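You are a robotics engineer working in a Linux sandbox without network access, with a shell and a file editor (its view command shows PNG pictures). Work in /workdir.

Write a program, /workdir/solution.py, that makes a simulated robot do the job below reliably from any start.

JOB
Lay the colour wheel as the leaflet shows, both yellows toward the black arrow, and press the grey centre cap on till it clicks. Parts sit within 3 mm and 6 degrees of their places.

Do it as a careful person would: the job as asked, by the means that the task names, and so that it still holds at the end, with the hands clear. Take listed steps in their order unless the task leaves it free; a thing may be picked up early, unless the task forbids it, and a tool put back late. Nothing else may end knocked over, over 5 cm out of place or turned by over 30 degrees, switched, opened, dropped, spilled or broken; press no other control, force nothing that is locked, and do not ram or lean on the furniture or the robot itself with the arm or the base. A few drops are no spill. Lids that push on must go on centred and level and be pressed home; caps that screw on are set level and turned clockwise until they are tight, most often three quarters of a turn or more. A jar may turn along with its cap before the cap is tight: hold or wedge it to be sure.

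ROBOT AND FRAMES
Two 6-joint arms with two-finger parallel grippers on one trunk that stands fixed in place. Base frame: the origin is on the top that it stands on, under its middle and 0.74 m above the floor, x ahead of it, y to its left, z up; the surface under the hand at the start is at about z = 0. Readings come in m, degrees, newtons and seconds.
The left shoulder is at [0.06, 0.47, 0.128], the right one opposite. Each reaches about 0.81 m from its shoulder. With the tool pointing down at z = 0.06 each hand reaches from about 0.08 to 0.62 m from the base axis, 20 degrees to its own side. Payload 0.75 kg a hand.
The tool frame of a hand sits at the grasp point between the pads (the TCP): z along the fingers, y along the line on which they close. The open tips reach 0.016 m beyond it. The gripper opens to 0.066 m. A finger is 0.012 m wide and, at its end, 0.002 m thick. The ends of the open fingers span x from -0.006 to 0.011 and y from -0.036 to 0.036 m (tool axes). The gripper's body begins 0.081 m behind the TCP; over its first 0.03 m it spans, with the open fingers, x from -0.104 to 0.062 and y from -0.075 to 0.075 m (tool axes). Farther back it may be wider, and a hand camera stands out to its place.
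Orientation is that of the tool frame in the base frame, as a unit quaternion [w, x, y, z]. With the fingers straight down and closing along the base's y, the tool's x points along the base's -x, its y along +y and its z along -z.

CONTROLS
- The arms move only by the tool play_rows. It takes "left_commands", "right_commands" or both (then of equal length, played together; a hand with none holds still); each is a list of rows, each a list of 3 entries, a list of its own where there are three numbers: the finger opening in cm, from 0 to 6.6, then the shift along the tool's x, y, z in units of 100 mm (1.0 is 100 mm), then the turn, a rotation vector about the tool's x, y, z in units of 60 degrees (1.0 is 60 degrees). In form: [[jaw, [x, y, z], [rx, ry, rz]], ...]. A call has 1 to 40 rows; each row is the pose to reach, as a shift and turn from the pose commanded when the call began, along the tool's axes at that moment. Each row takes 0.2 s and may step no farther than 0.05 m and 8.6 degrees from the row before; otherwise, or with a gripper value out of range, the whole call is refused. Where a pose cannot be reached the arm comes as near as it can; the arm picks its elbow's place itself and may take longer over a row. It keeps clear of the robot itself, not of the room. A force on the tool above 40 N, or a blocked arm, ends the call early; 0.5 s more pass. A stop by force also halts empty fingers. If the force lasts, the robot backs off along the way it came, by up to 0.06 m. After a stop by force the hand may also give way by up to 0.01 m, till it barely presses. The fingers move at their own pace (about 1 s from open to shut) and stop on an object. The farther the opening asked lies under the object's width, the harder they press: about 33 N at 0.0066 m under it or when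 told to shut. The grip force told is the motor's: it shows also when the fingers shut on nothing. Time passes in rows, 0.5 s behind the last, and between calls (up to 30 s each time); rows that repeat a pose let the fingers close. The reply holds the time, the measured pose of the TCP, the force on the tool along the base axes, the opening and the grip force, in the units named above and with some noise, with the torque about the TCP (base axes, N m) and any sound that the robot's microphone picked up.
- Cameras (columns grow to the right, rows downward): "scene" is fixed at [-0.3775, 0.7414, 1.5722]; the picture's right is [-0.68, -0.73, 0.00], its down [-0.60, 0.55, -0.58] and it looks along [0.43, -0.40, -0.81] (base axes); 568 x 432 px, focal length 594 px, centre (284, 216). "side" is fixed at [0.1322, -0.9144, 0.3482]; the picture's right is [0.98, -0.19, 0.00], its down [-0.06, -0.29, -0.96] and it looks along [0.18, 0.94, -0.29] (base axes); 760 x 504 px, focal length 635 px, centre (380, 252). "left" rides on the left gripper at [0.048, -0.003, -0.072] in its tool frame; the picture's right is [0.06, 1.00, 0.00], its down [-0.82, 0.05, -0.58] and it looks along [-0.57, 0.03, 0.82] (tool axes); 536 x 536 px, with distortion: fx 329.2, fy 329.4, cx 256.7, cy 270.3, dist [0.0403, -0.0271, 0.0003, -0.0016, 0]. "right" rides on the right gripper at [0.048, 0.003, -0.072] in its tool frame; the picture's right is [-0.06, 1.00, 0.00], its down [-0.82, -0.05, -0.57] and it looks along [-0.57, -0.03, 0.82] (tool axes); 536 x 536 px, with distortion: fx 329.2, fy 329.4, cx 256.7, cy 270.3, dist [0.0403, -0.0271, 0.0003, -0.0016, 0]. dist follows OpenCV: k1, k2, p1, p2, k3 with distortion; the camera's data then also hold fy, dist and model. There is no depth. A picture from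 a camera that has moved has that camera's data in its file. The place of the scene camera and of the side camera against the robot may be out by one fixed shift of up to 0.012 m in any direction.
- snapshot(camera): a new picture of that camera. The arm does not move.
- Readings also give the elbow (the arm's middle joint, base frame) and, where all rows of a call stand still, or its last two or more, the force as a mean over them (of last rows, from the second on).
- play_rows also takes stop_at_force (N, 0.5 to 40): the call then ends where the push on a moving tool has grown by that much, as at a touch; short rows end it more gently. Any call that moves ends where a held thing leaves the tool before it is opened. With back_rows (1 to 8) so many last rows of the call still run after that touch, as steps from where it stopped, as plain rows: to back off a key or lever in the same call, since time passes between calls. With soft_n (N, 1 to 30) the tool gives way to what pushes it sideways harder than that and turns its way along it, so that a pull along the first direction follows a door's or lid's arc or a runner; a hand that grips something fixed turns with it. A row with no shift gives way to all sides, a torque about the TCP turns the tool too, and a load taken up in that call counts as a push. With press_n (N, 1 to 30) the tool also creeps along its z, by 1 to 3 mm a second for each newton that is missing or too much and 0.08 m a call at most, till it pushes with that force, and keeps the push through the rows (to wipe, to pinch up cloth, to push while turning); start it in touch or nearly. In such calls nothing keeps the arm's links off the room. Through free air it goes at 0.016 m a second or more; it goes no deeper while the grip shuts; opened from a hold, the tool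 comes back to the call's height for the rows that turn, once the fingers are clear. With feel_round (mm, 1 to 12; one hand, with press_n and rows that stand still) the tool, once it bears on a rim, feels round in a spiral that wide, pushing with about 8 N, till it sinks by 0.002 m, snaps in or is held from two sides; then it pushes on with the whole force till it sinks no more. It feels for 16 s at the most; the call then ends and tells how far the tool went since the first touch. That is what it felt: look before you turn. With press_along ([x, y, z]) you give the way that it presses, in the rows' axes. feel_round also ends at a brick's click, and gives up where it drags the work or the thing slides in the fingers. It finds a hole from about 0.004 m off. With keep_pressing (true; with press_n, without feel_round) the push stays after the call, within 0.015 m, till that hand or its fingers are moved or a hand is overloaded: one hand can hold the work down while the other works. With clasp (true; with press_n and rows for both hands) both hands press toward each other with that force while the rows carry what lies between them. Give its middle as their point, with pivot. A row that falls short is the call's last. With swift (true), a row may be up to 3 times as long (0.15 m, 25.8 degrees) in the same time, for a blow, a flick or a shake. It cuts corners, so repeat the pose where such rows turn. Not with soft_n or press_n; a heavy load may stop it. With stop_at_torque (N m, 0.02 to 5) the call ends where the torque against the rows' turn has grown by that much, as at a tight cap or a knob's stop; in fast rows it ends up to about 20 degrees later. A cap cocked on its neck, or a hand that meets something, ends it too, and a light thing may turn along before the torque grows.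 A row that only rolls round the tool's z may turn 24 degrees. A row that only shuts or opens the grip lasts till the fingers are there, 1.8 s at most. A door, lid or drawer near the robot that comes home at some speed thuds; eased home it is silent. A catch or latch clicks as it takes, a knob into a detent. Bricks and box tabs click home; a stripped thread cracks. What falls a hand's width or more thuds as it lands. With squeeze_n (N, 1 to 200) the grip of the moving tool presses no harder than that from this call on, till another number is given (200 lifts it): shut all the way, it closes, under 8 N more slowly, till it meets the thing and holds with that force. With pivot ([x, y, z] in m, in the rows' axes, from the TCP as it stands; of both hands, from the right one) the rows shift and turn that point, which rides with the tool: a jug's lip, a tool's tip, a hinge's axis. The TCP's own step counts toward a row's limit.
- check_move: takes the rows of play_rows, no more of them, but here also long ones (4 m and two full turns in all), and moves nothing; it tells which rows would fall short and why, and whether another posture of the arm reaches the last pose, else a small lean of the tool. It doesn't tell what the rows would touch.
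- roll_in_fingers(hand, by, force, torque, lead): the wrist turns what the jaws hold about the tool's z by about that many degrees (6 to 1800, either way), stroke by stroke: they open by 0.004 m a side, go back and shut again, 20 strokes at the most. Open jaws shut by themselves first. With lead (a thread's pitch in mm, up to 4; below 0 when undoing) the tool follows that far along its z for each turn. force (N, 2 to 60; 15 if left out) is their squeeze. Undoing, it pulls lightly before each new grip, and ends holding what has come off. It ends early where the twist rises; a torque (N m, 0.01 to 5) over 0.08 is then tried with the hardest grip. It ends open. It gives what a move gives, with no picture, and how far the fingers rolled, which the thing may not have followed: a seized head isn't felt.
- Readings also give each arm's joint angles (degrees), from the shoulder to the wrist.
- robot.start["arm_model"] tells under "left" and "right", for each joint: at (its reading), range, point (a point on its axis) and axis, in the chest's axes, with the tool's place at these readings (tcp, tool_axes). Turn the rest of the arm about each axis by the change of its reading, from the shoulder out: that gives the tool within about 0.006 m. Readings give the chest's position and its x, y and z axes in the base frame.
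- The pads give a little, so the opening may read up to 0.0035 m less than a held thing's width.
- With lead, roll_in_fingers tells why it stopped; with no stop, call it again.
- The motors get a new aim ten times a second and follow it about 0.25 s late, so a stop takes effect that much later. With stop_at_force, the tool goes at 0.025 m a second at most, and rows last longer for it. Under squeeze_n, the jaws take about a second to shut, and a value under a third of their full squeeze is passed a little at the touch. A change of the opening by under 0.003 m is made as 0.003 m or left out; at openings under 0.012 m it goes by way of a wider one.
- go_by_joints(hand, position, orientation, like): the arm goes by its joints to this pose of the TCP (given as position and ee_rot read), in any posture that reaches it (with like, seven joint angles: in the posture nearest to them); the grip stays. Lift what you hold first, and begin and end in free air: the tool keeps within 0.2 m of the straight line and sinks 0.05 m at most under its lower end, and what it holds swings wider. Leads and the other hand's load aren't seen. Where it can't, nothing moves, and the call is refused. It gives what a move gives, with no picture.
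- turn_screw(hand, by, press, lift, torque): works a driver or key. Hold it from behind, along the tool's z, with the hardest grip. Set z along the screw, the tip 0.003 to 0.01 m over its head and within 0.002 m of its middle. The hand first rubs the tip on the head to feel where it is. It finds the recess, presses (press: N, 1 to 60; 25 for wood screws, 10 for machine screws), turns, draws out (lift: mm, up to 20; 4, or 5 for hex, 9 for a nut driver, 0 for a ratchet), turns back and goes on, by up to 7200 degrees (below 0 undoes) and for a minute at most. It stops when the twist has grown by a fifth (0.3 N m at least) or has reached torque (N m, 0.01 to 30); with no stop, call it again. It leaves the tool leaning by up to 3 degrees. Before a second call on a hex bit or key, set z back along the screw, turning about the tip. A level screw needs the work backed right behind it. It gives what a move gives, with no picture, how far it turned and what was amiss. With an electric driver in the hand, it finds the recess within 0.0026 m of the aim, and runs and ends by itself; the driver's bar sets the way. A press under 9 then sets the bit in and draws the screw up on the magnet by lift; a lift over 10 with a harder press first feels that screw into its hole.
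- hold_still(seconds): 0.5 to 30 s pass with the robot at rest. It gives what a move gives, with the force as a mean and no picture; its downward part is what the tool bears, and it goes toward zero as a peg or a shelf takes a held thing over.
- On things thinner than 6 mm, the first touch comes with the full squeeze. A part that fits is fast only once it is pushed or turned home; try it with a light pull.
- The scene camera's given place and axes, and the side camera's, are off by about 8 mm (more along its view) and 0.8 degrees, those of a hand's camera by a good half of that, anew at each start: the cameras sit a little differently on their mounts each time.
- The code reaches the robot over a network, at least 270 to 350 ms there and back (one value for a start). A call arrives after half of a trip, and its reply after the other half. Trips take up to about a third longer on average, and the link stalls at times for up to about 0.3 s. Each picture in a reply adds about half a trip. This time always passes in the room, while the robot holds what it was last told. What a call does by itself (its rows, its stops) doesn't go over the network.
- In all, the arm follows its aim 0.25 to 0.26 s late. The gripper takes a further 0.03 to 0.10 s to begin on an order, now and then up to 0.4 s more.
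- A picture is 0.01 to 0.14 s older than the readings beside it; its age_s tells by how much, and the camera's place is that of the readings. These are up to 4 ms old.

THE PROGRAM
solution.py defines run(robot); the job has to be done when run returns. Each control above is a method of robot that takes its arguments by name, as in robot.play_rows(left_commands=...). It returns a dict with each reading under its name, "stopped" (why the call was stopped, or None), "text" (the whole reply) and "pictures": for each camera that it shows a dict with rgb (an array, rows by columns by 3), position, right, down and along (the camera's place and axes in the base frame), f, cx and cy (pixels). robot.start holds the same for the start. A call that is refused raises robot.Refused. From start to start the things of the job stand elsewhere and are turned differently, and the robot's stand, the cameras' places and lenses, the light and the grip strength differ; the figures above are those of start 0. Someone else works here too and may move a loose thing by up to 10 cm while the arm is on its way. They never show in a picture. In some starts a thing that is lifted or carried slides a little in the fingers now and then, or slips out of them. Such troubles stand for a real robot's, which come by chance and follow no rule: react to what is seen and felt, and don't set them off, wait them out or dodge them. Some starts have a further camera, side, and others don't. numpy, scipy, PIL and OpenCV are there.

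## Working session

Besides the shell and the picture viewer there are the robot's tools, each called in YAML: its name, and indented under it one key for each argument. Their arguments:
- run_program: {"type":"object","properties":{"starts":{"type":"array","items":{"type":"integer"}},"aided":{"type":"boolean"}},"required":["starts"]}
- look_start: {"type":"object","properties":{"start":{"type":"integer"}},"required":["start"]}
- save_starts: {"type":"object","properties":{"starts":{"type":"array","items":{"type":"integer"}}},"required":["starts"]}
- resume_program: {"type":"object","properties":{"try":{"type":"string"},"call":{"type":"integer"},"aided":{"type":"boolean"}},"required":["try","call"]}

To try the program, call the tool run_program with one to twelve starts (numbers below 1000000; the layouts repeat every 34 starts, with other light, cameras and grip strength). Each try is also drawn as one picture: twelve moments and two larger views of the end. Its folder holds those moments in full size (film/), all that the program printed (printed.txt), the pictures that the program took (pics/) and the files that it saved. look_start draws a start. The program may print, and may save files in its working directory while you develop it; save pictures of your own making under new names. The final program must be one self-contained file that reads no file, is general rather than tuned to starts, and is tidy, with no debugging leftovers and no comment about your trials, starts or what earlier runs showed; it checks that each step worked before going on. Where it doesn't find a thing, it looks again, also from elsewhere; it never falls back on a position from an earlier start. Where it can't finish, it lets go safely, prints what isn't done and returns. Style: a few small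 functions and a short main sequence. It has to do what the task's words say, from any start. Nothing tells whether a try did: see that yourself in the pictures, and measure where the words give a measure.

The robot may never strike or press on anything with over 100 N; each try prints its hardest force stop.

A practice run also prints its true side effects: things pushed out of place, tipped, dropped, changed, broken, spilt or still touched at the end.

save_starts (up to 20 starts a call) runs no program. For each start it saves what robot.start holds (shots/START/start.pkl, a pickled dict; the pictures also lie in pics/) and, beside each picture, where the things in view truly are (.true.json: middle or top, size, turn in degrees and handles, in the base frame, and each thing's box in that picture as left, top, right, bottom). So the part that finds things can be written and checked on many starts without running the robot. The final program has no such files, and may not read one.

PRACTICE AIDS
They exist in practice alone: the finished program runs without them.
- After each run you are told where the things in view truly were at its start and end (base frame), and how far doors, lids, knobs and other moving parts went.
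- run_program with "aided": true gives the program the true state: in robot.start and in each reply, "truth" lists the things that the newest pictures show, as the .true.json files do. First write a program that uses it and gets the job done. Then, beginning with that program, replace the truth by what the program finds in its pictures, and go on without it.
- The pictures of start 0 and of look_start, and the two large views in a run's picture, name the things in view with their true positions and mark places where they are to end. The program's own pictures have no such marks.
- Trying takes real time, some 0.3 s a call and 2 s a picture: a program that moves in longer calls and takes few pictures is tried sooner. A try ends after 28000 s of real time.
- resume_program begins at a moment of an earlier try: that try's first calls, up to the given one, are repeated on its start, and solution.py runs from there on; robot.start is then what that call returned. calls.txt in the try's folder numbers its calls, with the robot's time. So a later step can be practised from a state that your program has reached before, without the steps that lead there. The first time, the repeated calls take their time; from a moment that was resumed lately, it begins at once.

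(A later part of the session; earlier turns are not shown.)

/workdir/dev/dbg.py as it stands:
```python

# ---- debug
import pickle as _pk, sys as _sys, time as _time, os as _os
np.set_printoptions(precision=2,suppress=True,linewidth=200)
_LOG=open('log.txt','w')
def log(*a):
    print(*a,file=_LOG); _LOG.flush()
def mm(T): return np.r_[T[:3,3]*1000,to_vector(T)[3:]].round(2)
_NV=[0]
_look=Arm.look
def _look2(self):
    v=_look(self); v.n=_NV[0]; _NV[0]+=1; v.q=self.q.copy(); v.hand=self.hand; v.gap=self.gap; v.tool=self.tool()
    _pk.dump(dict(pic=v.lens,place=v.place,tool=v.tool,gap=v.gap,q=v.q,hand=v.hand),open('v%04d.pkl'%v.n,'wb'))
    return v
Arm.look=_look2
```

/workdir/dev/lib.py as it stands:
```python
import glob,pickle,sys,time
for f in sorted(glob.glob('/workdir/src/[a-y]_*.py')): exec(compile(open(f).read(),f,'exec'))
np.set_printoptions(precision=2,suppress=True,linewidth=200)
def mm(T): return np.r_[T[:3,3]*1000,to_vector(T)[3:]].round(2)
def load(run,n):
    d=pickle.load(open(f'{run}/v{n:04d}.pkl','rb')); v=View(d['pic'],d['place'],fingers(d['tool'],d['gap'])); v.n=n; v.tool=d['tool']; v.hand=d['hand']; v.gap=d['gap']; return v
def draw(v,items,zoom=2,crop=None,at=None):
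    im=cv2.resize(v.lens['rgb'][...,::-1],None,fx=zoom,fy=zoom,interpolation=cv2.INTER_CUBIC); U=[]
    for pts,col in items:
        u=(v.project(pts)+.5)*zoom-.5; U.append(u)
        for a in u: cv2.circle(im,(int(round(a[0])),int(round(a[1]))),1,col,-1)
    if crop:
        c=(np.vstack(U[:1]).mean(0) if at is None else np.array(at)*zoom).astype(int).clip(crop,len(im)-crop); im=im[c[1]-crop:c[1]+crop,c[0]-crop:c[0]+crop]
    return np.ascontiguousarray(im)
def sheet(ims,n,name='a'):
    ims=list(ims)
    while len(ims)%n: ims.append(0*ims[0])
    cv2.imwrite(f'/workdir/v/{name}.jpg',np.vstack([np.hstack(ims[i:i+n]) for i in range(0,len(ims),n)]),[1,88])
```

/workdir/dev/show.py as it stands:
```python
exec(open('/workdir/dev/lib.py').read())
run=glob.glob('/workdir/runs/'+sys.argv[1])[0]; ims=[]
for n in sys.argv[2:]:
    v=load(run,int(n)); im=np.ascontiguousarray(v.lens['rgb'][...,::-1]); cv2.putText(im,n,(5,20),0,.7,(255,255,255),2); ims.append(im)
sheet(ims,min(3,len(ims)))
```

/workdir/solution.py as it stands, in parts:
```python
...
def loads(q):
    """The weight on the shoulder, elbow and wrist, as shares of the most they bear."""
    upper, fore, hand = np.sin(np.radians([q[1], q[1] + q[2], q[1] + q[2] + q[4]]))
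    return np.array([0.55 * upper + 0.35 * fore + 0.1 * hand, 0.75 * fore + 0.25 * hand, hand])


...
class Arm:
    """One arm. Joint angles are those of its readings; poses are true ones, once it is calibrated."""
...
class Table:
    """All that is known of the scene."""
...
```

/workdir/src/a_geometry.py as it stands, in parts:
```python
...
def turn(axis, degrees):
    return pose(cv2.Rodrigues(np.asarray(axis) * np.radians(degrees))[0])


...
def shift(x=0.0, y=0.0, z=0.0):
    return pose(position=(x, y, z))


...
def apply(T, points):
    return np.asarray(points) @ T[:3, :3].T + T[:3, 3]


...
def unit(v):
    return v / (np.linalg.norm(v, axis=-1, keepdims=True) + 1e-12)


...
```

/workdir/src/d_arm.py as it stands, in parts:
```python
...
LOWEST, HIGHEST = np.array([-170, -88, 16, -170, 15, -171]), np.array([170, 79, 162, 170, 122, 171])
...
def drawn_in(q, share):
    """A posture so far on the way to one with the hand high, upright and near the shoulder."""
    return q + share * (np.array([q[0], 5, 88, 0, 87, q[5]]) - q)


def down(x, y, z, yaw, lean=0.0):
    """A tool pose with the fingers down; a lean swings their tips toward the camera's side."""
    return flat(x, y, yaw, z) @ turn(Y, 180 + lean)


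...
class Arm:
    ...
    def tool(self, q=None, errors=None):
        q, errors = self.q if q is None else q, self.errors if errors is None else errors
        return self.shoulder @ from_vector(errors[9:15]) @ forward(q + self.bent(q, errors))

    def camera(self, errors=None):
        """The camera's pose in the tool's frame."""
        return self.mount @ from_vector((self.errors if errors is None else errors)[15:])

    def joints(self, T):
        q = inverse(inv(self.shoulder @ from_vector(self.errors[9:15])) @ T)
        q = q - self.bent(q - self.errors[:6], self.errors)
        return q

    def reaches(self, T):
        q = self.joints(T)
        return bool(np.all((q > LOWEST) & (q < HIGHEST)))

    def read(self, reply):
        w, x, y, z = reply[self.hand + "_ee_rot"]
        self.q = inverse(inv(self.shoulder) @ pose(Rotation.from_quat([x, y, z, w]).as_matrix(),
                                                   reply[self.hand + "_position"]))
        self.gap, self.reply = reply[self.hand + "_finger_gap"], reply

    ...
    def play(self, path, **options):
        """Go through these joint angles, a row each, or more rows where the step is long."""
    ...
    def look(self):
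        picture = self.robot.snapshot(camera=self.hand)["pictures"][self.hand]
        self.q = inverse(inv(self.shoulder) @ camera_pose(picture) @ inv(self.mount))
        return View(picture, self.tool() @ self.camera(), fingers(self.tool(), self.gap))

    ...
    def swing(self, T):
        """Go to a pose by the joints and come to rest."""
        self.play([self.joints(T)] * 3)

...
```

View /workdir/v/b.jpg

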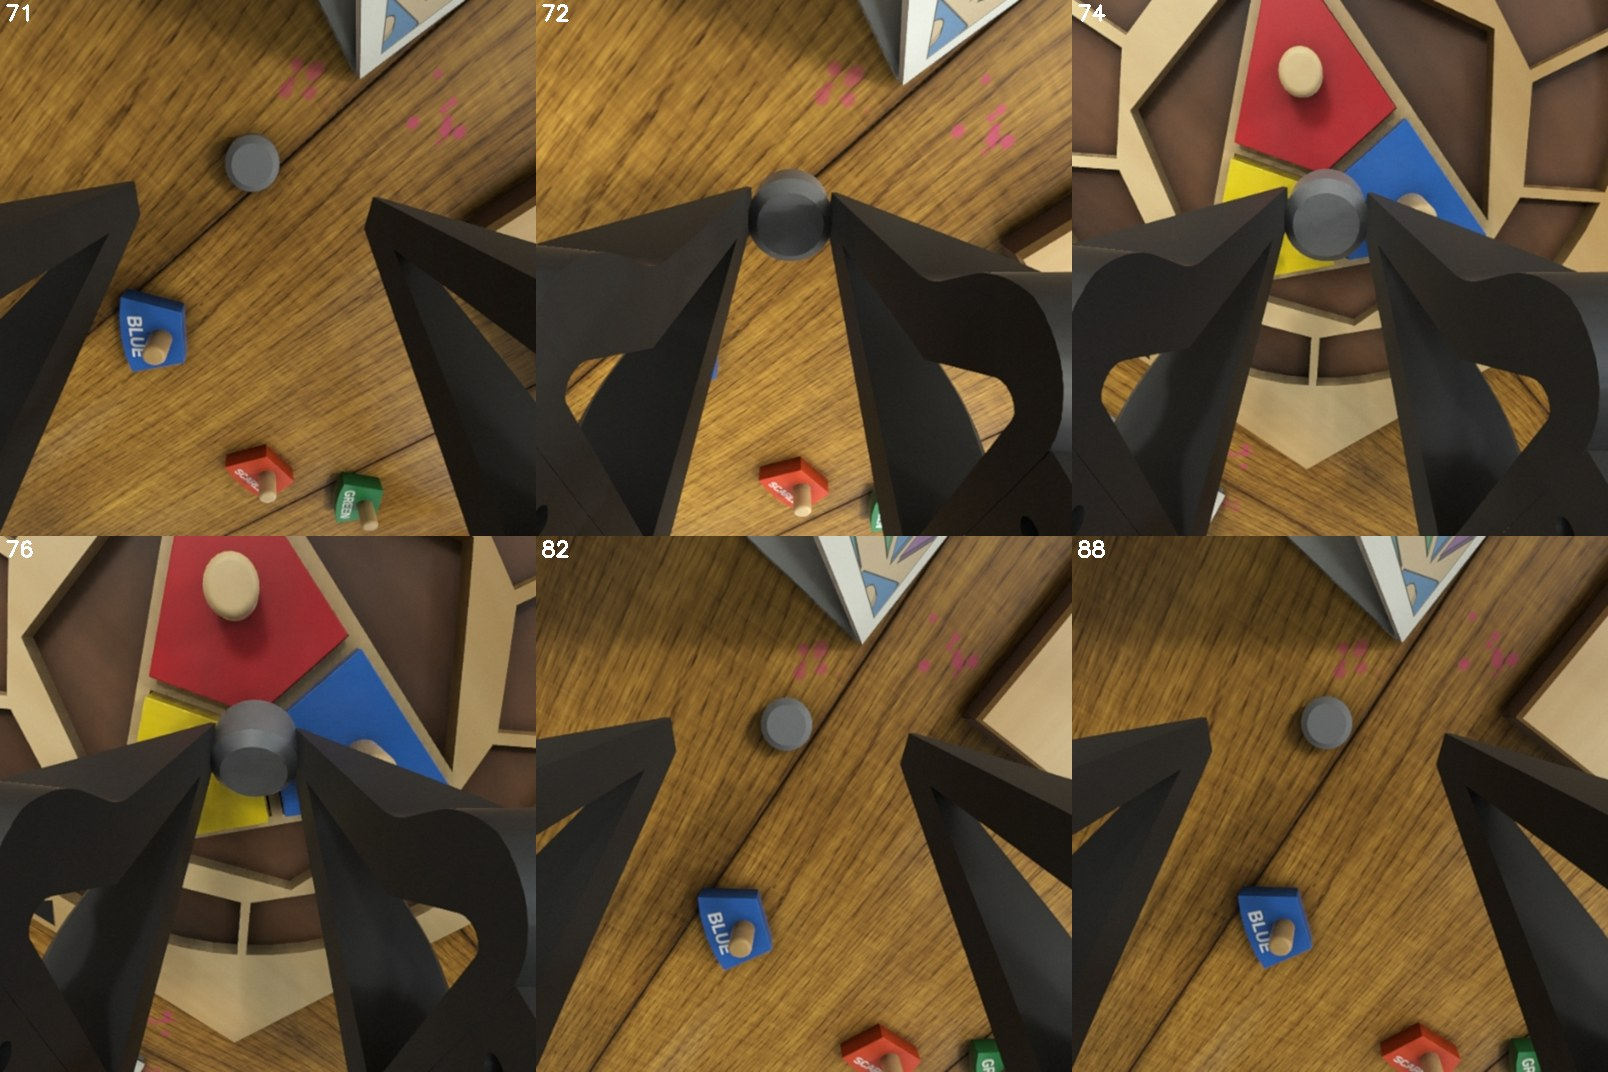

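```bash
cd /workdir && cat > dev/an21.py <<'E'
exec(open('/workdir/dev/lib.py').read())
ims=[]
for run,n,at in (('021_start35',71,(252,163)),('021_start35',73,(254,215)),('021_start35',75,(254,215)),('021_start35',76,(254,215)),('021_start35',82,(250,188)),('021_start35',88,(254,188))):
    v=load('/workdir/runs/'+run,n)
    im=v.lens['rgb'][at[1]-60:at[1]+60,at[0]-60:at[0]+60,::-1]
    im=cv2.resize((255*(im/255.)**.6).astype(np.uint8),None,fx=4,fy=4,interpolation=cv2.INTER_CUBIC); ims.append(im)
sheet(ims,3)
E
python3 dev/an21.py; python3 - <<'E'
import json,glob
for f in sorted(glob.glob('/workdir/shots/*/pics/*scene*.true.json'))[:2]:
    d=json.load(open(f)); 
    for t in (d if isinstance(d,list) else d.get('things',d)):
        if 'cap' in str(t) or 'board' in str(t) or 'yellow' in str(t): print(t)
E
```

```text
{'name': 'colour wheel board', 'centre': [0.426, -0.024, 0.019], 'size': [0.27, 0.27, 0.038], 'yaw': -78.0, 'tilt': 0, 'foot_top_z': [0.0, 0.038], 'box': [234, 185, 351, 273]}
{'name': 'yellow kite', 'centre': [0.663, 0.29, 0.014], 'size': [0.06, 0.069, 0.027], 'yaw': -41.0, 'tilt': 0, 'foot_top_z': [0.0, 0.027], 'box': [159, 223, 181, 239]}
{'name': 'yellow segment', 'centre': [0.409, -0.311, 0.014], 'size': [0.054, 0.035, 0.027], 'yaw': -101.0, 'tilt': 0, 'foot_top_z': [0.0, 0.027], 'box': [349, 172, 365, 185]}
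{'name': 'colour wheel board', 'centre': [0.385, 0.12, 0.019], 'size': [0.27, 0.27, 0.038], 'yaw': -90.0, 'tilt': 0, 'foot_top_z': [0.0, 0.038], 'box': [212, 179, 329, 264]}
{'name': 'yellow kite', 'centre': [0.383, 0.32, 0.014], 'size': [0.06, 0.069, 0.027], 'yaw': -93.0, 'tilt': 0, 'foot_top_z': [0.0, 0.027], 'box': [230, 256, 250, 272]}
{'name': 'yellow segment', 'centre': [0.413, -0.246, 0.014], 'size': [0.054, 0.035, 0.027], 'yaw': 11.0, 'tilt': 0, 'foot_top_z': [0.0, 0.027], 'box': [308, 149, 321, 160]}
```

View /workdir/v/a.jpg

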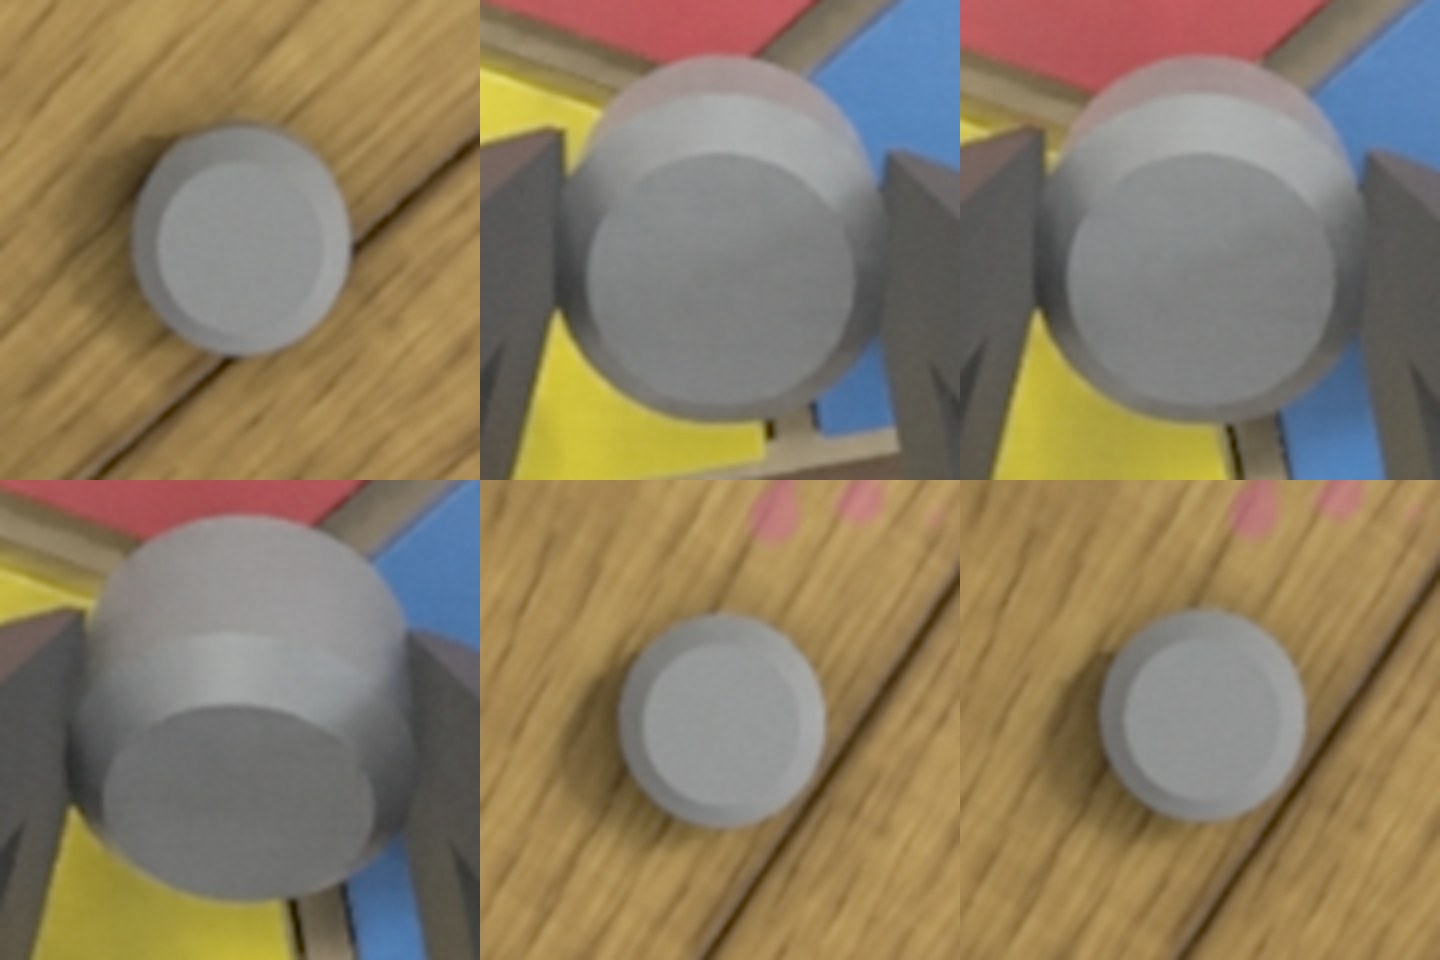

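```bash
cd /workdir && python3 - <<'E'
import json,glob,collections
c=collections.Counter()
for f in glob.glob('/workdir/shots/*/pics/*.true.json')+glob.glob('/workdir/start0/pics/*.true.json'):
    d=json.load(open(f))
    for t in (d if isinstance(d,list) else d.get('things',d)):
        c[t['name']]+=1
        if c[t['name']]<3 and not any(k in t['name'] for k in ('kite','segment','triangle')): print(t)
print(c)
E
cat runs/021_start35/printed.txt | cut -c1-300 | tail -12; grep -n -A14 "grey cap" runs/021_start41/log.txt | cut -c1-160 | head -50
```

```text
{'name': 'colour wheel board', 'centre': [0.414, 0.093, 0.019], 'size': [0.27, 0.27, 0.038], 'yaw': -88.0, 'tilt': 0, 'foot_top_z': [0.0, 0.038], 'box': [269, 199, 457, 297]}
{'name': 'colour wheel board', 'centre': [0.414, 0.093, 0.019], 'size': [0.27, 0.27, 0.038], 'yaw': -88.0, 'tilt': 0, 'foot_top_z': [0.0, 0.038], 'box': [202, 196, 322, 284]}
Counter({'colour wheel board': 136, 'yellow kite': 136, 'red kite': 136, 'blue kite': 136, 'orange triangle': 136, 'violet triangle': 136, 'green triangle': 136, 'yellow segment': 136, 'amber segment': 136, 'orange segment': 136, 'scarlet segment': 136, 'red segment': 136, 'magenta segment': 136, 'violet segment': 136, 'indigo segment': 136, 'blue segment': 136})
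The grey cap needs another try: it is not where it was
Traceback (most recent call last):
  File "solution.py", line 1340, in run
    lay(table, part)
    ~~~^^^^^^^^^^^^^
  File "solution.py", line 1308, in lay
    raise GiveUp(f"the {part.name} could not be seated")
<run_path>.GiveUp: the grey cap could not be seated
77:grey cap left False [-155.88   90.      0.  ] [-78.  44.  72.   4.  69.  14.]
78:FAIL grey cap Setback('it is not where it was') 78  0.0656|right_grasp_force: 0.0|right_joint angles: [-29.7, -6.1, 0.0, 84.9, -0.1, 114.7, 0.8]|right_elbow:
79:search grey cap left 0 [78, 79, 80, 81, 82] [533.47 180.86   1.67   0.01   0.01  -0.02]
80:grey cap left False [-155.88   90.      0.  ] [-78.  44.  72.   4.  69.  14.]
81:FAIL grey cap Setback('it is not where it was') 84  0.0656|right_grasp_force: 0.1|right_joint angles: [-29.8, -6.4, 0.0, 84.7, -0.1, 114.8, 0.8]|right_elbow:
82:search grey cap left 0 [84, 85, 86, 87, 88] [533.92 180.86   0.95  -0.01   0.02  -0.03]
83:grey cap left False [-155.88   90.      0.  ] [-78.  44.  72.   4.  69.  14.]
84:FAIL grey cap Setback('it is not where it was') 90  0.0656|right_grasp_force: 0.0|right_joint angles: [-29.8, -6.5, 0.0, 84.6, 0.0, 114.8, 0.8]|right_elbow: 
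85:search grey cap left 0 [90, 91, 92, 93, 94] [533.85 180.9    1.32   0.02   0.     0.03]
86:grey cap left False [-155.88   90.      0.  ] [-78.  44.  72.   4.  69.  14.]
87-  seen 95 [ 4.11 -3.31  5.36 -0.07 -0.06  0.12] abs [537.96 177.59   6.68]
88-  gap 0.022 30.0 [ 0.44  0.23 -0.84  0.12  0.09  0.04]
89-   held 96 [ 1.11 -2.12 -0.1   0.    0.   -0.  ] 0.58
90:grey cap right True [-166.3    68.88    0.  ] [47. 53. 49. -0. 76.  4.]
91:FAIL grey cap Setback('it is not where it was') 98 .0656|right_grasp_force: 0.1|right_joint angles: [80.0, 27.6, 0.0, 78.2, -0.5, 72.5, 155.4]|right_elbow: [
92:search grey cap right 0 [98, 99, 100, 101, 102] [159.74  -6.73   1.49  -0.01  -0.04  -0.01]
93:grey cap right True [  0. 180.   0.] [ 47.  52.  51.  -0.  75. 139.]
94:FAIL grey cap Setback('it is not where it was') 104  0.066|right_grasp_force: 0.0|right_joint angles: [79.6, 26.4, 0.0, 80.8, -0.4, 70.9, 80.5]|right_elbow: 
95:search grey cap right 0 [104, 105, 106, 107, 108] [160.06  -6.33   1.01  -0.    -0.03  -0.04]
96:grey cap right True [  0. 180.   0.] [ 47.  52.  51.  -0.  75. 139.]
97:FAIL grey cap Setback('it is not where it was') 110 : 0.066|right_grasp_force: 0.1|right_joint angles: [80.3, 26.8, 0.0, 79.8, -0.5, 71.5, 81.1]|right_elbow:
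98:search grey cap right 0 [110, 111, 112, 113, 114] [160.78  -7.31   1.11   0.    -0.05  -0.  ]
99:grey cap right True [  0. 180.   0.] [ 47.  52.  51.  -0.  75. 139.]
100:FAIL grey cap Setback('it is not where it was') 116  0.066|right_grasp_force: 0.1|right_joint angles: [79.9, 26.7, 0.0, 80.3, -0.4, 71.2, 80.4]|right_elbow:
101:search grey cap right 0 [116, 117, 118, 119, 120] [161.13  -6.75   0.67   0.    -0.04  -0.05]
102:grey cap right True [  0. 180.   0.] [ 47.  52.  51.  -0.  75. 139.]
103:FAIL grey cap Setback('it is not where it was') 122  0.066|right_grasp_force: 0.0|right_joint angles: [79.5, 27.1, 0.0, 79.7, -0.6, 71.3, 80.3]|right_elbow:
104:search grey cap right 0 [122, 123, 124, 125, 126] [160.35  -6.03   0.72  -0.01  -0.05  -0.04]
105:grey cap right True [  0. 180.   0.] [ 47.  52.  51.  -0.  75. 139.]
106:FAIL grey cap Setback('it is not where it was') 128 : 0.066|right_grasp_force: 0.2|right_joint angles: [79.9, 27.2, 0.0, 79.4, -0.5, 71.7, 80.6]|right_elbow
```

View /workdir/runs/021_start35/film.png

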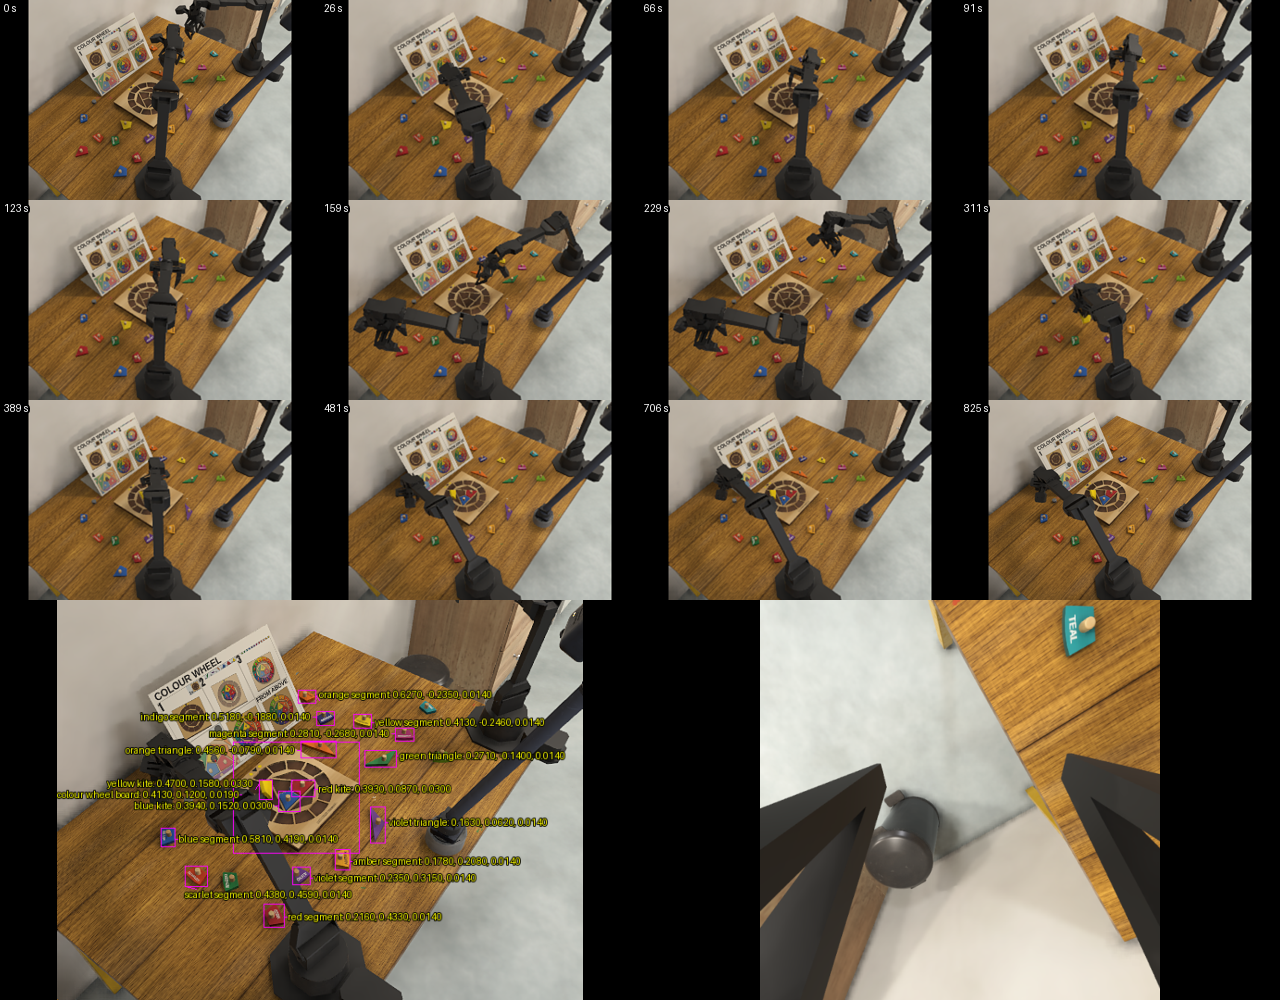

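```bash
cd /workdir && head -3 runs/021_start35/calls.txt | cut -c1-200; grep -n snapshot runs/021_start35/calls.txt | sed -n '71,78p' | cut -c1-120; wc -l runs/021_start35/calls.txt; cat mk.sh; ls dev
```

```text
1 0.9 s go_by_joints
2 1.9 s go_by_joints
3 5.6 s play_rows
211:211 437.3 s snapshot
213:213 441.4 s snapshot
218:218 451.8 s snapshot
220:220 456.2 s snapshot
222:222 460.1 s snapshot
226:226 465.4 s snapshot
233:233 473.6 s snapshot
241:241 494.5 s snapshot
391 runs/021_start35/calls.txt
#!/bin/bash
cd /workdir; cat src/[a-y]_*.py dev/dbg.py dev/t_common.py dev/t_$1.py > solution.py; python3 -m py_compile solution.py && python3 -m pyflakes solution.py 2>/dev/null | head
an1.pkl
an1.py
an10.py
an11.pkl
an11.py
an12.py
an13.py
an14.py
an15.py
an15_0.pkl
an15_1.pkl
an16.py
an17.py
an18.py
an2.py
an21.py
an3.py
an4.py
an5.py
an6.py
an7.pkl
an7.py
an8.py
an9.py
dbg.py
explore_base.py
geo_fit.py
ins.py
kin.py
lib.py
rect.py
show.py
t_cap.py
t_common.py
t_full.py
t_nudge.py
t_put.py
t_ramp.py
t_stiff.py
t_survey.py
vis0.py
```

```bash
cd /workdir && cat >> dev/dbg.py <<'E'
_T=[0.0]
class _Timed:
    def __init__(s,r): s._r=r; s.start=r.start; s.Refused=r.Refused
    def __getattr__(s,k):
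        f=getattr(s._r,k)
        def g(**a):
            out=f(**a); _T[0]=out.get('time_s',_T[0]) if isinstance(out,dict) else _T[0]; _T.append(1); return out
        return g
_table_init=Table.__init__
def _table_init2(self,robot): _table_init(self,robot if isinstance(robot,_Timed) else _Timed(robot))
Table.__init__=_table_init2
def save_state(t):
    d=dict(arms=[{k:v for k,v in a.__dict__.items() if k not in('robot','reply')}|dict(reply={k:v for k,v in a.reply.items() if k not in ('pictures','truth')}) for a in t.arms],
           parts=[(p.pose,p.seated) for p in t.parts],board=t.board.pose,leaflet=t.leaflet,obstacles=t.obstacles,working=[t.arms.index(a) for a in t.working],nv=_NV[0],calls=len(_T)-1)
    _pk.dump(d,open('state%04d.pkl'%(len(_T)-1),'wb')); return len(_T)-1
def restored(robot,blob):
    import base64,zlib
    d=_pk.loads(zlib.decompress(base64.b64decode(blob))); robot=_Timed(robot)
    init=Arm.__init__; Arm.__init__=lambda s,r,h: None
    t=Table(robot); Arm.__init__=init
    return t,d
_lay=lay
def lay(table,part):
    log('== state',save_state(table),part.name); return _lay(table,part)
def restore(robot):
    import base64,zlib
    d=_pk.loads(zlib.decompress(base64.b64decode(_BLOB))); robot=_Timed(robot)
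    init=Arm.__init__; it=iter(d['arms'])
    def fake(s,r,h): s.__dict__.update(next(it)); s.robot=r
    Arm.__init__=fake; t=Table(robot); Arm.__init__=init
    for p,(T,s) in zip(t.parts,d['parts']): p.pose,p.seated=T,s
    t.board.pose,t.leaflet,t.obstacles=d['board'],d['leaflet'],d['obstacles']; t.working=[t.arms[i] for i in d['working']]
    _NV[0]=d['nv']; _T.extend([1]*d['calls']); return t
E
python3 - <<'E'
s=open('/workdir/dev/dbg.py').read()
a=s.index('def restored('); b=s.index('_lay=lay')
open('/workdir/dev/dbg.py','w').write(s[:a]+s[b:])
E
cat > mk.sh <<'E'
#!/bin/bash
# mk.sh NAME [STATEFILE]
cd /workdir; cat src/[a-y]_*.py dev/dbg.py dev/t_$1.py > solution.py
[ -n "$2" ] && python3 -c "import base64,zlib,sys; print('_BLOB=%r'%base64.b64encode(zlib.compress(open('$2','rb').read())))" >> solution.py
python3 -m py_compile solution.py && python3 -m pyflakes solution.py 2>/dev/null | head
E
cat > dev/t_truth.py <<'E'
def run(robot):
    for cam in ('left','right'):
        r=robot.snapshot(camera=cam)
        for t in r.get('truth',[]):
            if not any(k in t['name'] for k in ('kite','segment','triangle')): print(cam,t)
E
./mk.sh truth
```

```text
(no output)
```

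resume_program:
  try: "021_start35"
  call: 212
  aided: true

```text
start 35: the program ran to its end; ended at 442 s after 2 calls; force stops 0; side effects: none; picture: runs/022_start35/film.png
truly, at the start (base frame, m): colour wheel board middle [0.385, 0.12, 0.019], turned -90.0 degrees; yellow kite middle [0.383, 0.32, 0.014], turned -93.0 degrees; red kite middle [0.447, 0.563, 0.014], turned -6.0 degrees; blue kite middle [0.231, 0.533, 0.014], turned -21.0 degrees; orange triangle middle [0.456, -0.079, 0.014], turned -170.0 degrees; violet triangle middle [0.163, 0.062, 0.014], turned 129.0 degrees; green triangle middle [0.271, -0.14, 0.014], turned 69.0 degrees; yellow segment middle [0.413, -0.246, 0.014], turned 11.0 degrees; amber segment middle [0.178, 0.208, 0.014], turned 127.0 degrees; orange segment middle [0.627, -0.235, 0.014], turned 175.0 degrees; scarlet segment middle [0.438, 0.459, 0.014], turned -5.0 degrees; red segment middle [0.216, 0.433, 0.014], turned 151.0 degrees; magenta segment middle [0.281, -0.268, 0.014], turned 37.0 degrees; violet segment middle [0.235, 0.315, 0.014], turned 78.0 degrees; indigo segment middle [0.518, -0.188, 0.014], turned 73.0 degrees; blue segment middle [0.581, 0.419, 0.014], turned -44.0 degrees
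truly, at the end (base frame, m): colour wheel board middle [0.385, 0.12, 0.019], turned -90.0 degrees; yellow kite middle [0.424, 0.12, 0.03], turned -90.0 degrees; red kite middle [0.367, 0.088, 0.03], turned 150.0 degrees; blue kite middle [0.366, 0.152, 0.03], turned 30.0 degrees; orange triangle middle [0.456, -0.079, 0.014], turned -170.0 degrees; violet triangle middle [0.163, 0.062, 0.014], turned 129.0 degrees; green triangle middle [0.271, -0.14, 0.014], turned 69.0 degrees; yellow segment middle [0.413, -0.246, 0.014], turned 11.0 degrees; amber segment middle [0.178, 0.208, 0.014], turned 127.0 degrees; orange segment middle [0.627, -0.235, 0.014], turned 175.0 degrees; scarlet segment middle [0.438, 0.459, 0.014], turned -5.0 degrees; red segment middle [0.216, 0.433, 0.014], turned 151.0 degrees; magenta segment middle [0.281, -0.268, 0.014], turned 37.0 degrees; violet segment middle [0.235, 0.315, 0.014], turned 78.0 degrees; indigo segment middle [0.518, -0.188, 0.014], turned 73.0 degrees; blue segment middle [0.581, 0.419, 0.014], turned -44.0 degrees
left {'name': 'colour wheel board', 'centre': [0.385, 0.12, 0.019], 'size': [0.27, 0.27, 0.038], 'yaw': -90.0, 'tilt': 0, 'foot_top_z': [0.0, 0.038]}
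right {'name': 'colour wheel board', 'centre': [0.385, 0.12, 0.019], 'size': [0.27, 0.27, 0.038], 'yaw': -90.0, 'tilt': 0, 'foot_top_z': [0.0, 0.038]}
```

```bash
cd /workdir && cat > dev/t_under.py <<'E'
def run(robot):
    r=robot.snapshot(camera='left'); r2=robot.snapshot(camera='right')
    r['pictures']={**r['pictures'],**r2['pictures']}
    class R:
        start=r
        def __getattr__(s,k): return getattr(robot,k)
    L,Rr=Arm(R(),'left'),Arm(R(),'right'); L.jaw=0
    L.play([drawn_in(L.q,.7)])
    # left tool pointing along -y, slightly down
    best=None
    T=down(0.30,0.10,0.30,-90,75)
    log(L.joints(T),L.reaches(T))
    L.swing(T); L.swing(T); L.look()
    cap=(L.tool()@shift(0.003,0,0.02))
    for back,side in ((0.13,0),(0.11,0),(0.11,25),(0.11,-25)):
        opts=[]
        for yaw in range(0,360,10):
          for lean in range(0,130,5):
            G=down(0,0,0,yaw,lean); C=G@Rr.camera()
            ray=unit(C[:3,2]-0.35*C[:3,1])
            want=-(cap@turn(Y,side))[:3,2]
            G[:3,3]=cap[:3,3]-back*ray-C[:3,3]
            if Rr.reaches(G): opts.append((np.linalg.norm(ray-want),yaw,lean,G))
        e,yaw,lean,G=min(opts,key=lambda o:o[0]); log(e,yaw,lean,mm(G),Rr.joints(G))
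        Rr.swing(shift(y=-0.06)@G); Rr.swing(G); Rr.look()
E
./mk.sh under
```

```text
(no output)
```

resume_program:
  try: "021_start35"
  call: 218
  aided: true

```text
start 35: the program crashed; ended at 453 s after 2 calls; force stops 0; side effects: wheel cap is still touched; picture: runs/023_start35/film.png
truly, at the start (base frame, m): colour wheel board middle [0.385, 0.12, 0.019], turned -90.0 degrees; yellow kite middle [0.383, 0.32, 0.014], turned -93.0 degrees; red kite middle [0.447, 0.563, 0.014], turned -6.0 degrees; blue kite middle [0.231, 0.533, 0.014], turned -21.0 degrees; orange triangle middle [0.456, -0.079, 0.014], turned -170.0 degrees; violet triangle middle [0.163, 0.062, 0.014], turned 129.0 degrees; green triangle middle [0.271, -0.14, 0.014], turned 69.0 degrees; yellow segment middle [0.413, -0.246, 0.014], turned 11.0 degrees; amber segment middle [0.178, 0.208, 0.014], turned 127.0 degrees; orange segment middle [0.627, -0.235, 0.014], turned 175.0 degrees; scarlet segment middle [0.438, 0.459, 0.014], turned -5.0 degrees; red segment middle [0.216, 0.433, 0.014], turned 151.0 degrees; magenta segment middle [0.281, -0.268, 0.014], turned 37.0 degrees; violet segment middle [0.235, 0.315, 0.014], turned 78.0 degrees; indigo segment middle [0.518, -0.188, 0.014], turned 73.0 degrees; blue segment middle [0.581, 0.419, 0.014], turned -44.0 degrees
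truly, at the end (base frame, m): colour wheel board middle [0.385, 0.12, 0.019], turned -90.0 degrees; yellow kite middle [0.424, 0.12, 0.03], turned -90.0 degrees; red kite middle [0.367, 0.088, 0.03], turned 150.0 degrees; blue kite middle [0.366, 0.152, 0.03], turned 30.0 degrees; orange triangle middle [0.456, -0.079, 0.014], turned -170.0 degrees; violet triangle middle [0.163, 0.062, 0.014], turned 129.0 degrees; green triangle middle [0.271, -0.14, 0.014], turned 69.0 degrees; yellow segment middle [0.413, -0.246, 0.014], turned 11.0 degrees; amber segment middle [0.178, 0.208, 0.014], turned 127.0 degrees; orange segment middle [0.627, -0.235, 0.014], turned 175.0 degrees; scarlet segment middle [0.438, 0.459, 0.014], turned -5.0 degrees; red segment middle [0.216, 0.433, 0.014], turned 151.0 degrees; magenta segment middle [0.281, -0.268, 0.014], turned 37.0 degrees; violet segment middle [0.235, 0.315, 0.014], turned 78.0 degrees; indigo segment middle [0.518, -0.188, 0.014], turned 73.0 degrees; blue segment middle [0.581, 0.419, 0.014], turned -44.0 degrees
Traceback (most recent call last):
  File "solution.py", line 1368, in run
    L,Rr=Arm(R(),'left'),Arm(R(),'right'); L.jaw=0
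         ~~~^^^^^^^^^^^^
  File "solution.py", line 428, in __init__
    self.read(robot.start)
    ~~~~~~~~~^^^^^^^^^^^^^
  File "solution.py", line 454, in read
    w, x, y, z = reply[self.hand + "_ee_rot"]
                 ~~~~~^^^^^^^^^^^^^^^^^^^^^^^
KeyError: 'left_ee_rot'
```

```bash
cd /workdir && sed -i "s/    r\['pictures'\]={\*\*r\['pictures'\],\*\*r2\['pictures'\]}/    pics={**r['pictures'],**r2['pictures']}; r=robot.hold_still(seconds=0.5); r['pictures']=pics/" dev/t_under.py && ./mk.sh under
```

```text
(no output)
```

resume_program:
  try: "021_start35"
  call: 218
  aided: true

```text
start 35: the program crashed; ended at 467 s after 9 calls; force stops 0; side effects: wheel cap is still touched; picture: runs/024_start35/film.png
truly, at the start (base frame, m): colour wheel board middle [0.385, 0.12, 0.019], turned -90.0 degrees; yellow kite middle [0.383, 0.32, 0.014], turned -93.0 degrees; red kite middle [0.447, 0.563, 0.014], turned -6.0 degrees; blue kite middle [0.231, 0.533, 0.014], turned -21.0 degrees; orange triangle middle [0.456, -0.079, 0.014], turned -170.0 degrees; violet triangle middle [0.163, 0.062, 0.014], turned 129.0 degrees; green triangle middle [0.271, -0.14, 0.014], turned 69.0 degrees; yellow segment middle [0.413, -0.246, 0.014], turned 11.0 degrees; amber segment middle [0.178, 0.208, 0.014], turned 127.0 degrees; orange segment middle [0.627, -0.235, 0.014], turned 175.0 degrees; scarlet segment middle [0.438, 0.459, 0.014], turned -5.0 degrees; red segment middle [0.216, 0.433, 0.014], turned 151.0 degrees; magenta segment middle [0.281, -0.268, 0.014], turned 37.0 degrees; violet segment middle [0.235, 0.315, 0.014], turned 78.0 degrees; indigo segment middle [0.518, -0.188, 0.014], turned 73.0 degrees; blue segment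 middle [0.581, 0.419, 0.014], turned -44.0 degrees
truly, at the end (base frame, m): colour wheel board middle [0.385, 0.12, 0.019], turned -90.0 degrees; yellow kite middle [0.424, 0.12, 0.03], turned -90.0 degrees; red kite middle [0.367, 0.088, 0.03], turned 150.0 degrees; blue kite middle [0.366, 0.152, 0.03], turned 30.0 degrees; orange triangle middle [0.456, -0.079, 0.014], turned -170.0 degrees; violet triangle middle [0.163, 0.062, 0.014], turned 129.0 degrees; green triangle middle [0.271, -0.14, 0.014], turned 69.0 degrees; yellow segment middle [0.413, -0.246, 0.014], turned 11.0 degrees; amber segment middle [0.178, 0.208, 0.014], turned 127.0 degrees; orange segment middle [0.627, -0.235, 0.014], turned 175.0 degrees; scarlet segment middle [0.438, 0.459, 0.014], turned -5.0 degrees; red segment middle [0.216, 0.433, 0.014], turned 151.0 degrees; magenta segment middle [0.281, -0.268, 0.014], turned 37.0 degrees; violet segment middle [0.235, 0.315, 0.014], turned 78.0 degrees; indigo segment middle [0.518, -0.188, 0.014], turned 73.0 degrees; blue segment middle [0.581, 0.419, 0.014], turned -44.0 degrees
Traceback (most recent call last):
  File "solution.py", line 1374, in run
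    L.swing(T); L.swing(T); L.look()
    ~~~~~~~^^^
  File "solution.py", line 528, in swing
    self.play([self.joints(T)] * 3)
    ~~~~~~~~~^^^^^^^^^^^^^^^^^^^^^^
  File "solution.py", line 479, in play
    raise Stopped(reason)
<run_path>.Stopped: out of reach
```

```bash
cd /workdir && cat > dev/t_under.py <<'E'
def run(robot):
    r=robot.snapshot(camera='left'); r2=robot.snapshot(camera='right')
    pics={**r['pictures'],**r2['pictures']}; r=robot.hold_still(seconds=0.5); r['pictures']=pics
    class R:
        start=r
        def __getattr__(s,k): return getattr(robot,k)
    L,Rr=Arm(R(),'left'),Arm(R(),'right'); L.jaw=0
    L.play([drawn_in(L.q,.7)])
    L.play([np.array([-70,-10,85,0,25,0.])]*4); L.look()
    cap=(L.tool()@shift(0.003,0,0.02))@turn(Y,-11)
    from scipy.optimize import least_squares
    for back,ax,side in ((0.15,Y,0),(0.125,Y,0),(0.125,Y,22),(0.125,Y,-22)):
        eye=apply(cap@turn(ax,side),[0,0,back])
        def res(q):
            C=Rr.tool(q)@Rr.camera(); ray=unit(C[:3,2]-0.25*C[:3,1])
            return np.r_[(C[:3,3]-eye)*100,10*(ray-unit(cap[:3,3]-eye)),0.002*q[5]]
        s=min((least_squares(res,np.array([70,-10,85,q3,25,q5]),bounds=(LOWEST+3,HIGHEST-3)) for q3 in (-60,0,60) for q5 in (-120,0,120)),key=lambda s:s.cost)
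        log(s.cost,s.x,mm(Rr.tool(s.x)),mm(cap))
        Rr.play([s.x-[25,0,0,0,0,0]]); Rr.play([s.x]*4); Rr.look()
E
./mk.sh under
```

```text
(no output)
```

resume_program:
  try: "021_start35"
  call: 218
  aided: true

```text
start 35: the program ran to its end; ended at 493 s after 21 calls; force stops 0; side effects: wheel cap is still touched; picture: runs/025_start35/film.png
truly, at the start (base frame, m): colour wheel board middle [0.385, 0.12, 0.019], turned -90.0 degrees; yellow kite middle [0.383, 0.32, 0.014], turned -93.0 degrees; red kite middle [0.447, 0.563, 0.014], turned -6.0 degrees; blue kite middle [0.231, 0.533, 0.014], turned -21.0 degrees; orange triangle middle [0.456, -0.079, 0.014], turned -170.0 degrees; violet triangle middle [0.163, 0.062, 0.014], turned 129.0 degrees; green triangle middle [0.271, -0.14, 0.014], turned 69.0 degrees; yellow segment middle [0.413, -0.246, 0.014], turned 11.0 degrees; amber segment middle [0.178, 0.208, 0.014], turned 127.0 degrees; orange segment middle [0.627, -0.235, 0.014], turned 175.0 degrees; scarlet segment middle [0.438, 0.459, 0.014], turned -5.0 degrees; red segment middle [0.216, 0.433, 0.014], turned 151.0 degrees; magenta segment middle [0.281, -0.268, 0.014], turned 37.0 degrees; violet segment middle [0.235, 0.315, 0.014], turned 78.0 degrees; indigo segment middle [0.518, -0.188, 0.014], turned 73.0 degrees; blue segment middle [0.581, 0.419, 0.014], turned -44.0 degrees
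truly, at the end (base frame, m): colour wheel board middle [0.385, 0.12, 0.019], turned -90.0 degrees; yellow kite middle [0.424, 0.12, 0.03], turned -90.0 degrees; red kite middle [0.367, 0.088, 0.03], turned 150.0 degrees; blue kite middle [0.366, 0.152, 0.03], turned 30.0 degrees; orange triangle middle [0.456, -0.079, 0.014], turned -170.0 degrees; violet triangle middle [0.163, 0.062, 0.014], turned 129.0 degrees; green triangle middle [0.271, -0.14, 0.014], turned 69.0 degrees; yellow segment middle [0.413, -0.246, 0.014], turned 11.0 degrees; amber segment middle [0.178, 0.208, 0.014], turned 127.0 degrees; orange segment middle [0.627, -0.235, 0.014], turned 175.0 degrees; scarlet segment middle [0.438, 0.459, 0.014], turned -5.0 degrees; red segment middle [0.216, 0.433, 0.014], turned 151.0 degrees; magenta segment middle [0.281, -0.268, 0.014], turned 37.0 degrees; violet segment middle [0.235, 0.315, 0.014], turned 78.0 degrees; indigo segment middle [0.518, -0.188, 0.014], turned 73.0 degrees; blue segment middle [0.581, 0.419, 0.014], turned -44.0 degrees
```

```bash
cd /workdir && cat runs/025_start35/log.txt; python3 dev/show.py 025_start35 1 2 3 4
```

```text
1.6224901112557222e-21 [43.29 31.91 38.51 83.17 89.12  0.  ] [ 255.37  -13.56  466.86   62.31 -108.   -110.24] [215.51  42.19 461.97  54.23  77.79 -54.38]
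2.4708616409386946e-21 [46.3  35.21 32.04 80.59 86.87 -0.  ] [ 246.44    9.79  468.11   66.92 -108.85 -111.03] [215.51  42.19 461.97  54.23  77.79 -54.38]
2.4708219909495937e-21 [ 49.78  33.38  64.51 119.73  87.11   0.  ] [ 243.48   15.22  438.86   20.09  -71.49 -112.8 ] [215.51  42.19 461.97  54.23  77.79 -54.38]
0.006164201745998269 [46.77 40.13 19.   75.34 91.23 55.51] [ 245.92    9.77  470.25   16.51 -116.25  -78.84] [215.51  42.19 461.97  54.23  77.79 -54.38]
```

View /workdir/v/a.jpg

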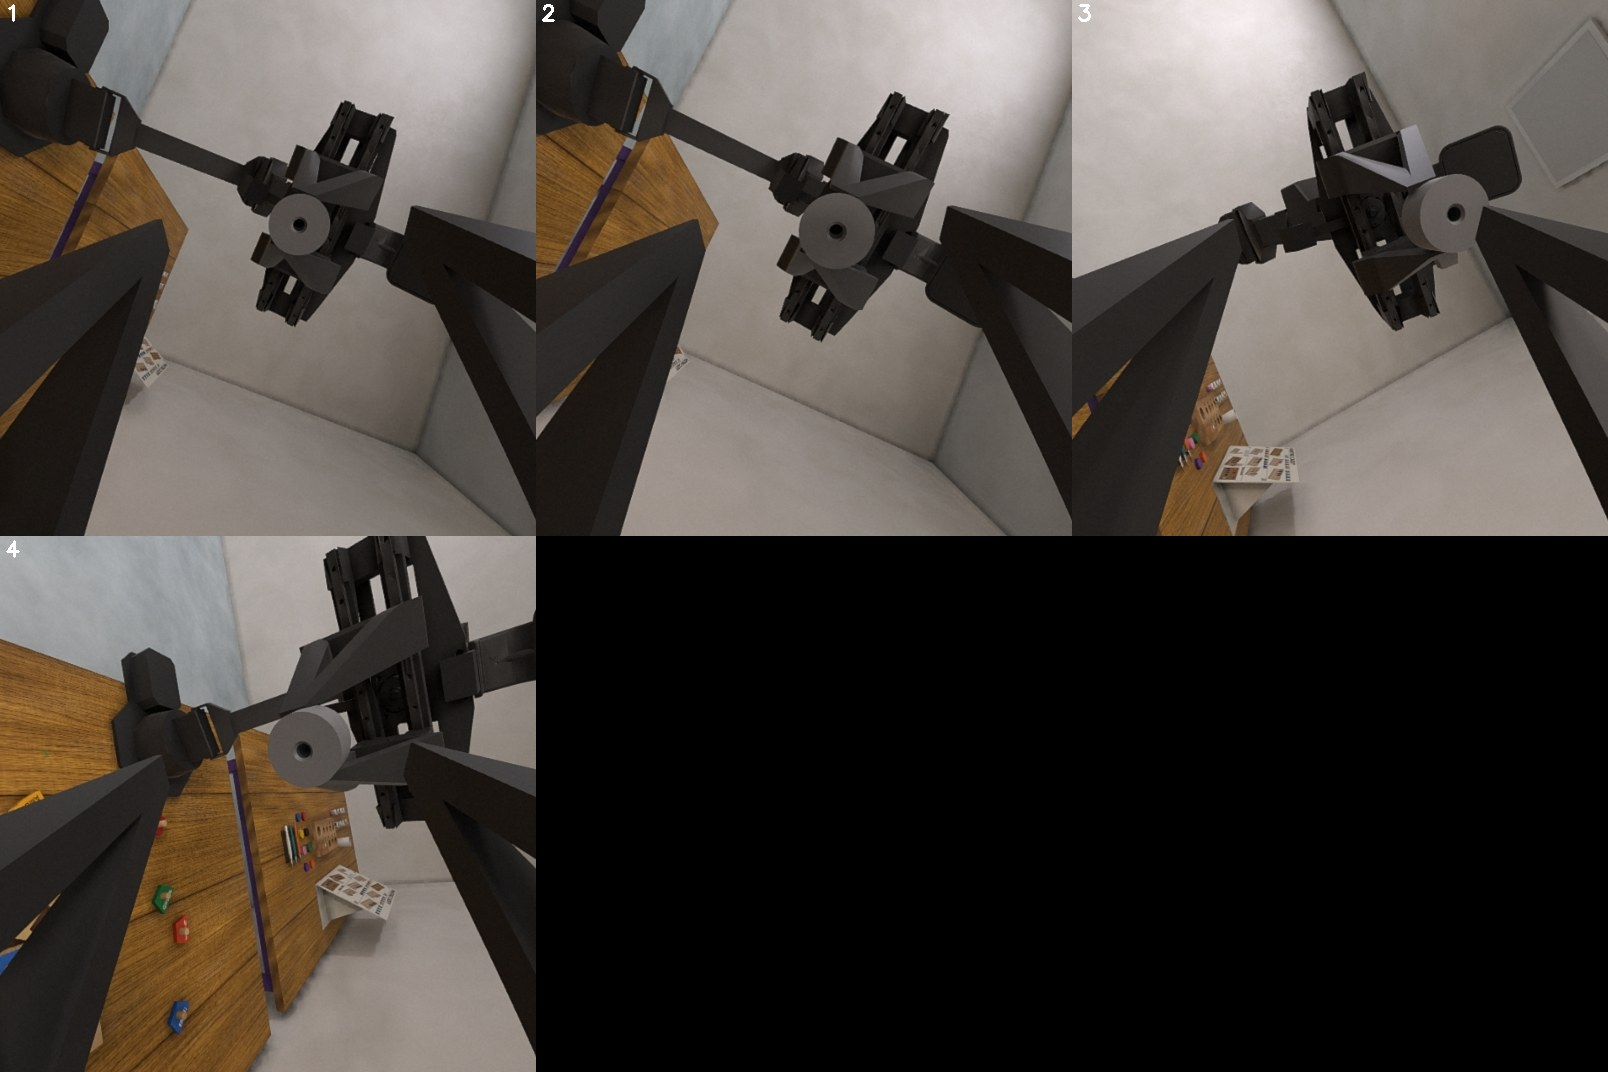

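```bash
cd /workdir && cat > dev/an21.py <<'E'
exec(open('/workdir/dev/lib.py').read())
ims=[]
for run,n,at in (('025_start35',2,(301,230)),('025_start35',3,(378,212)),('025_start35',4,(310,212))):
    v=load('/workdir/runs/'+run,n)
    im=v.lens['rgb'][at[1]-50:at[1]+50,at[0]-50:at[0]+50,::-1]
    im=cv2.resize((255*(im/255.)**.6).astype(np.uint8),None,fx=5,fy=5,interpolation=cv2.INTER_CUBIC); ims.append(im)
sheet(ims,3)
E
python3 dev/an21.py
```

```text
(no output)
```

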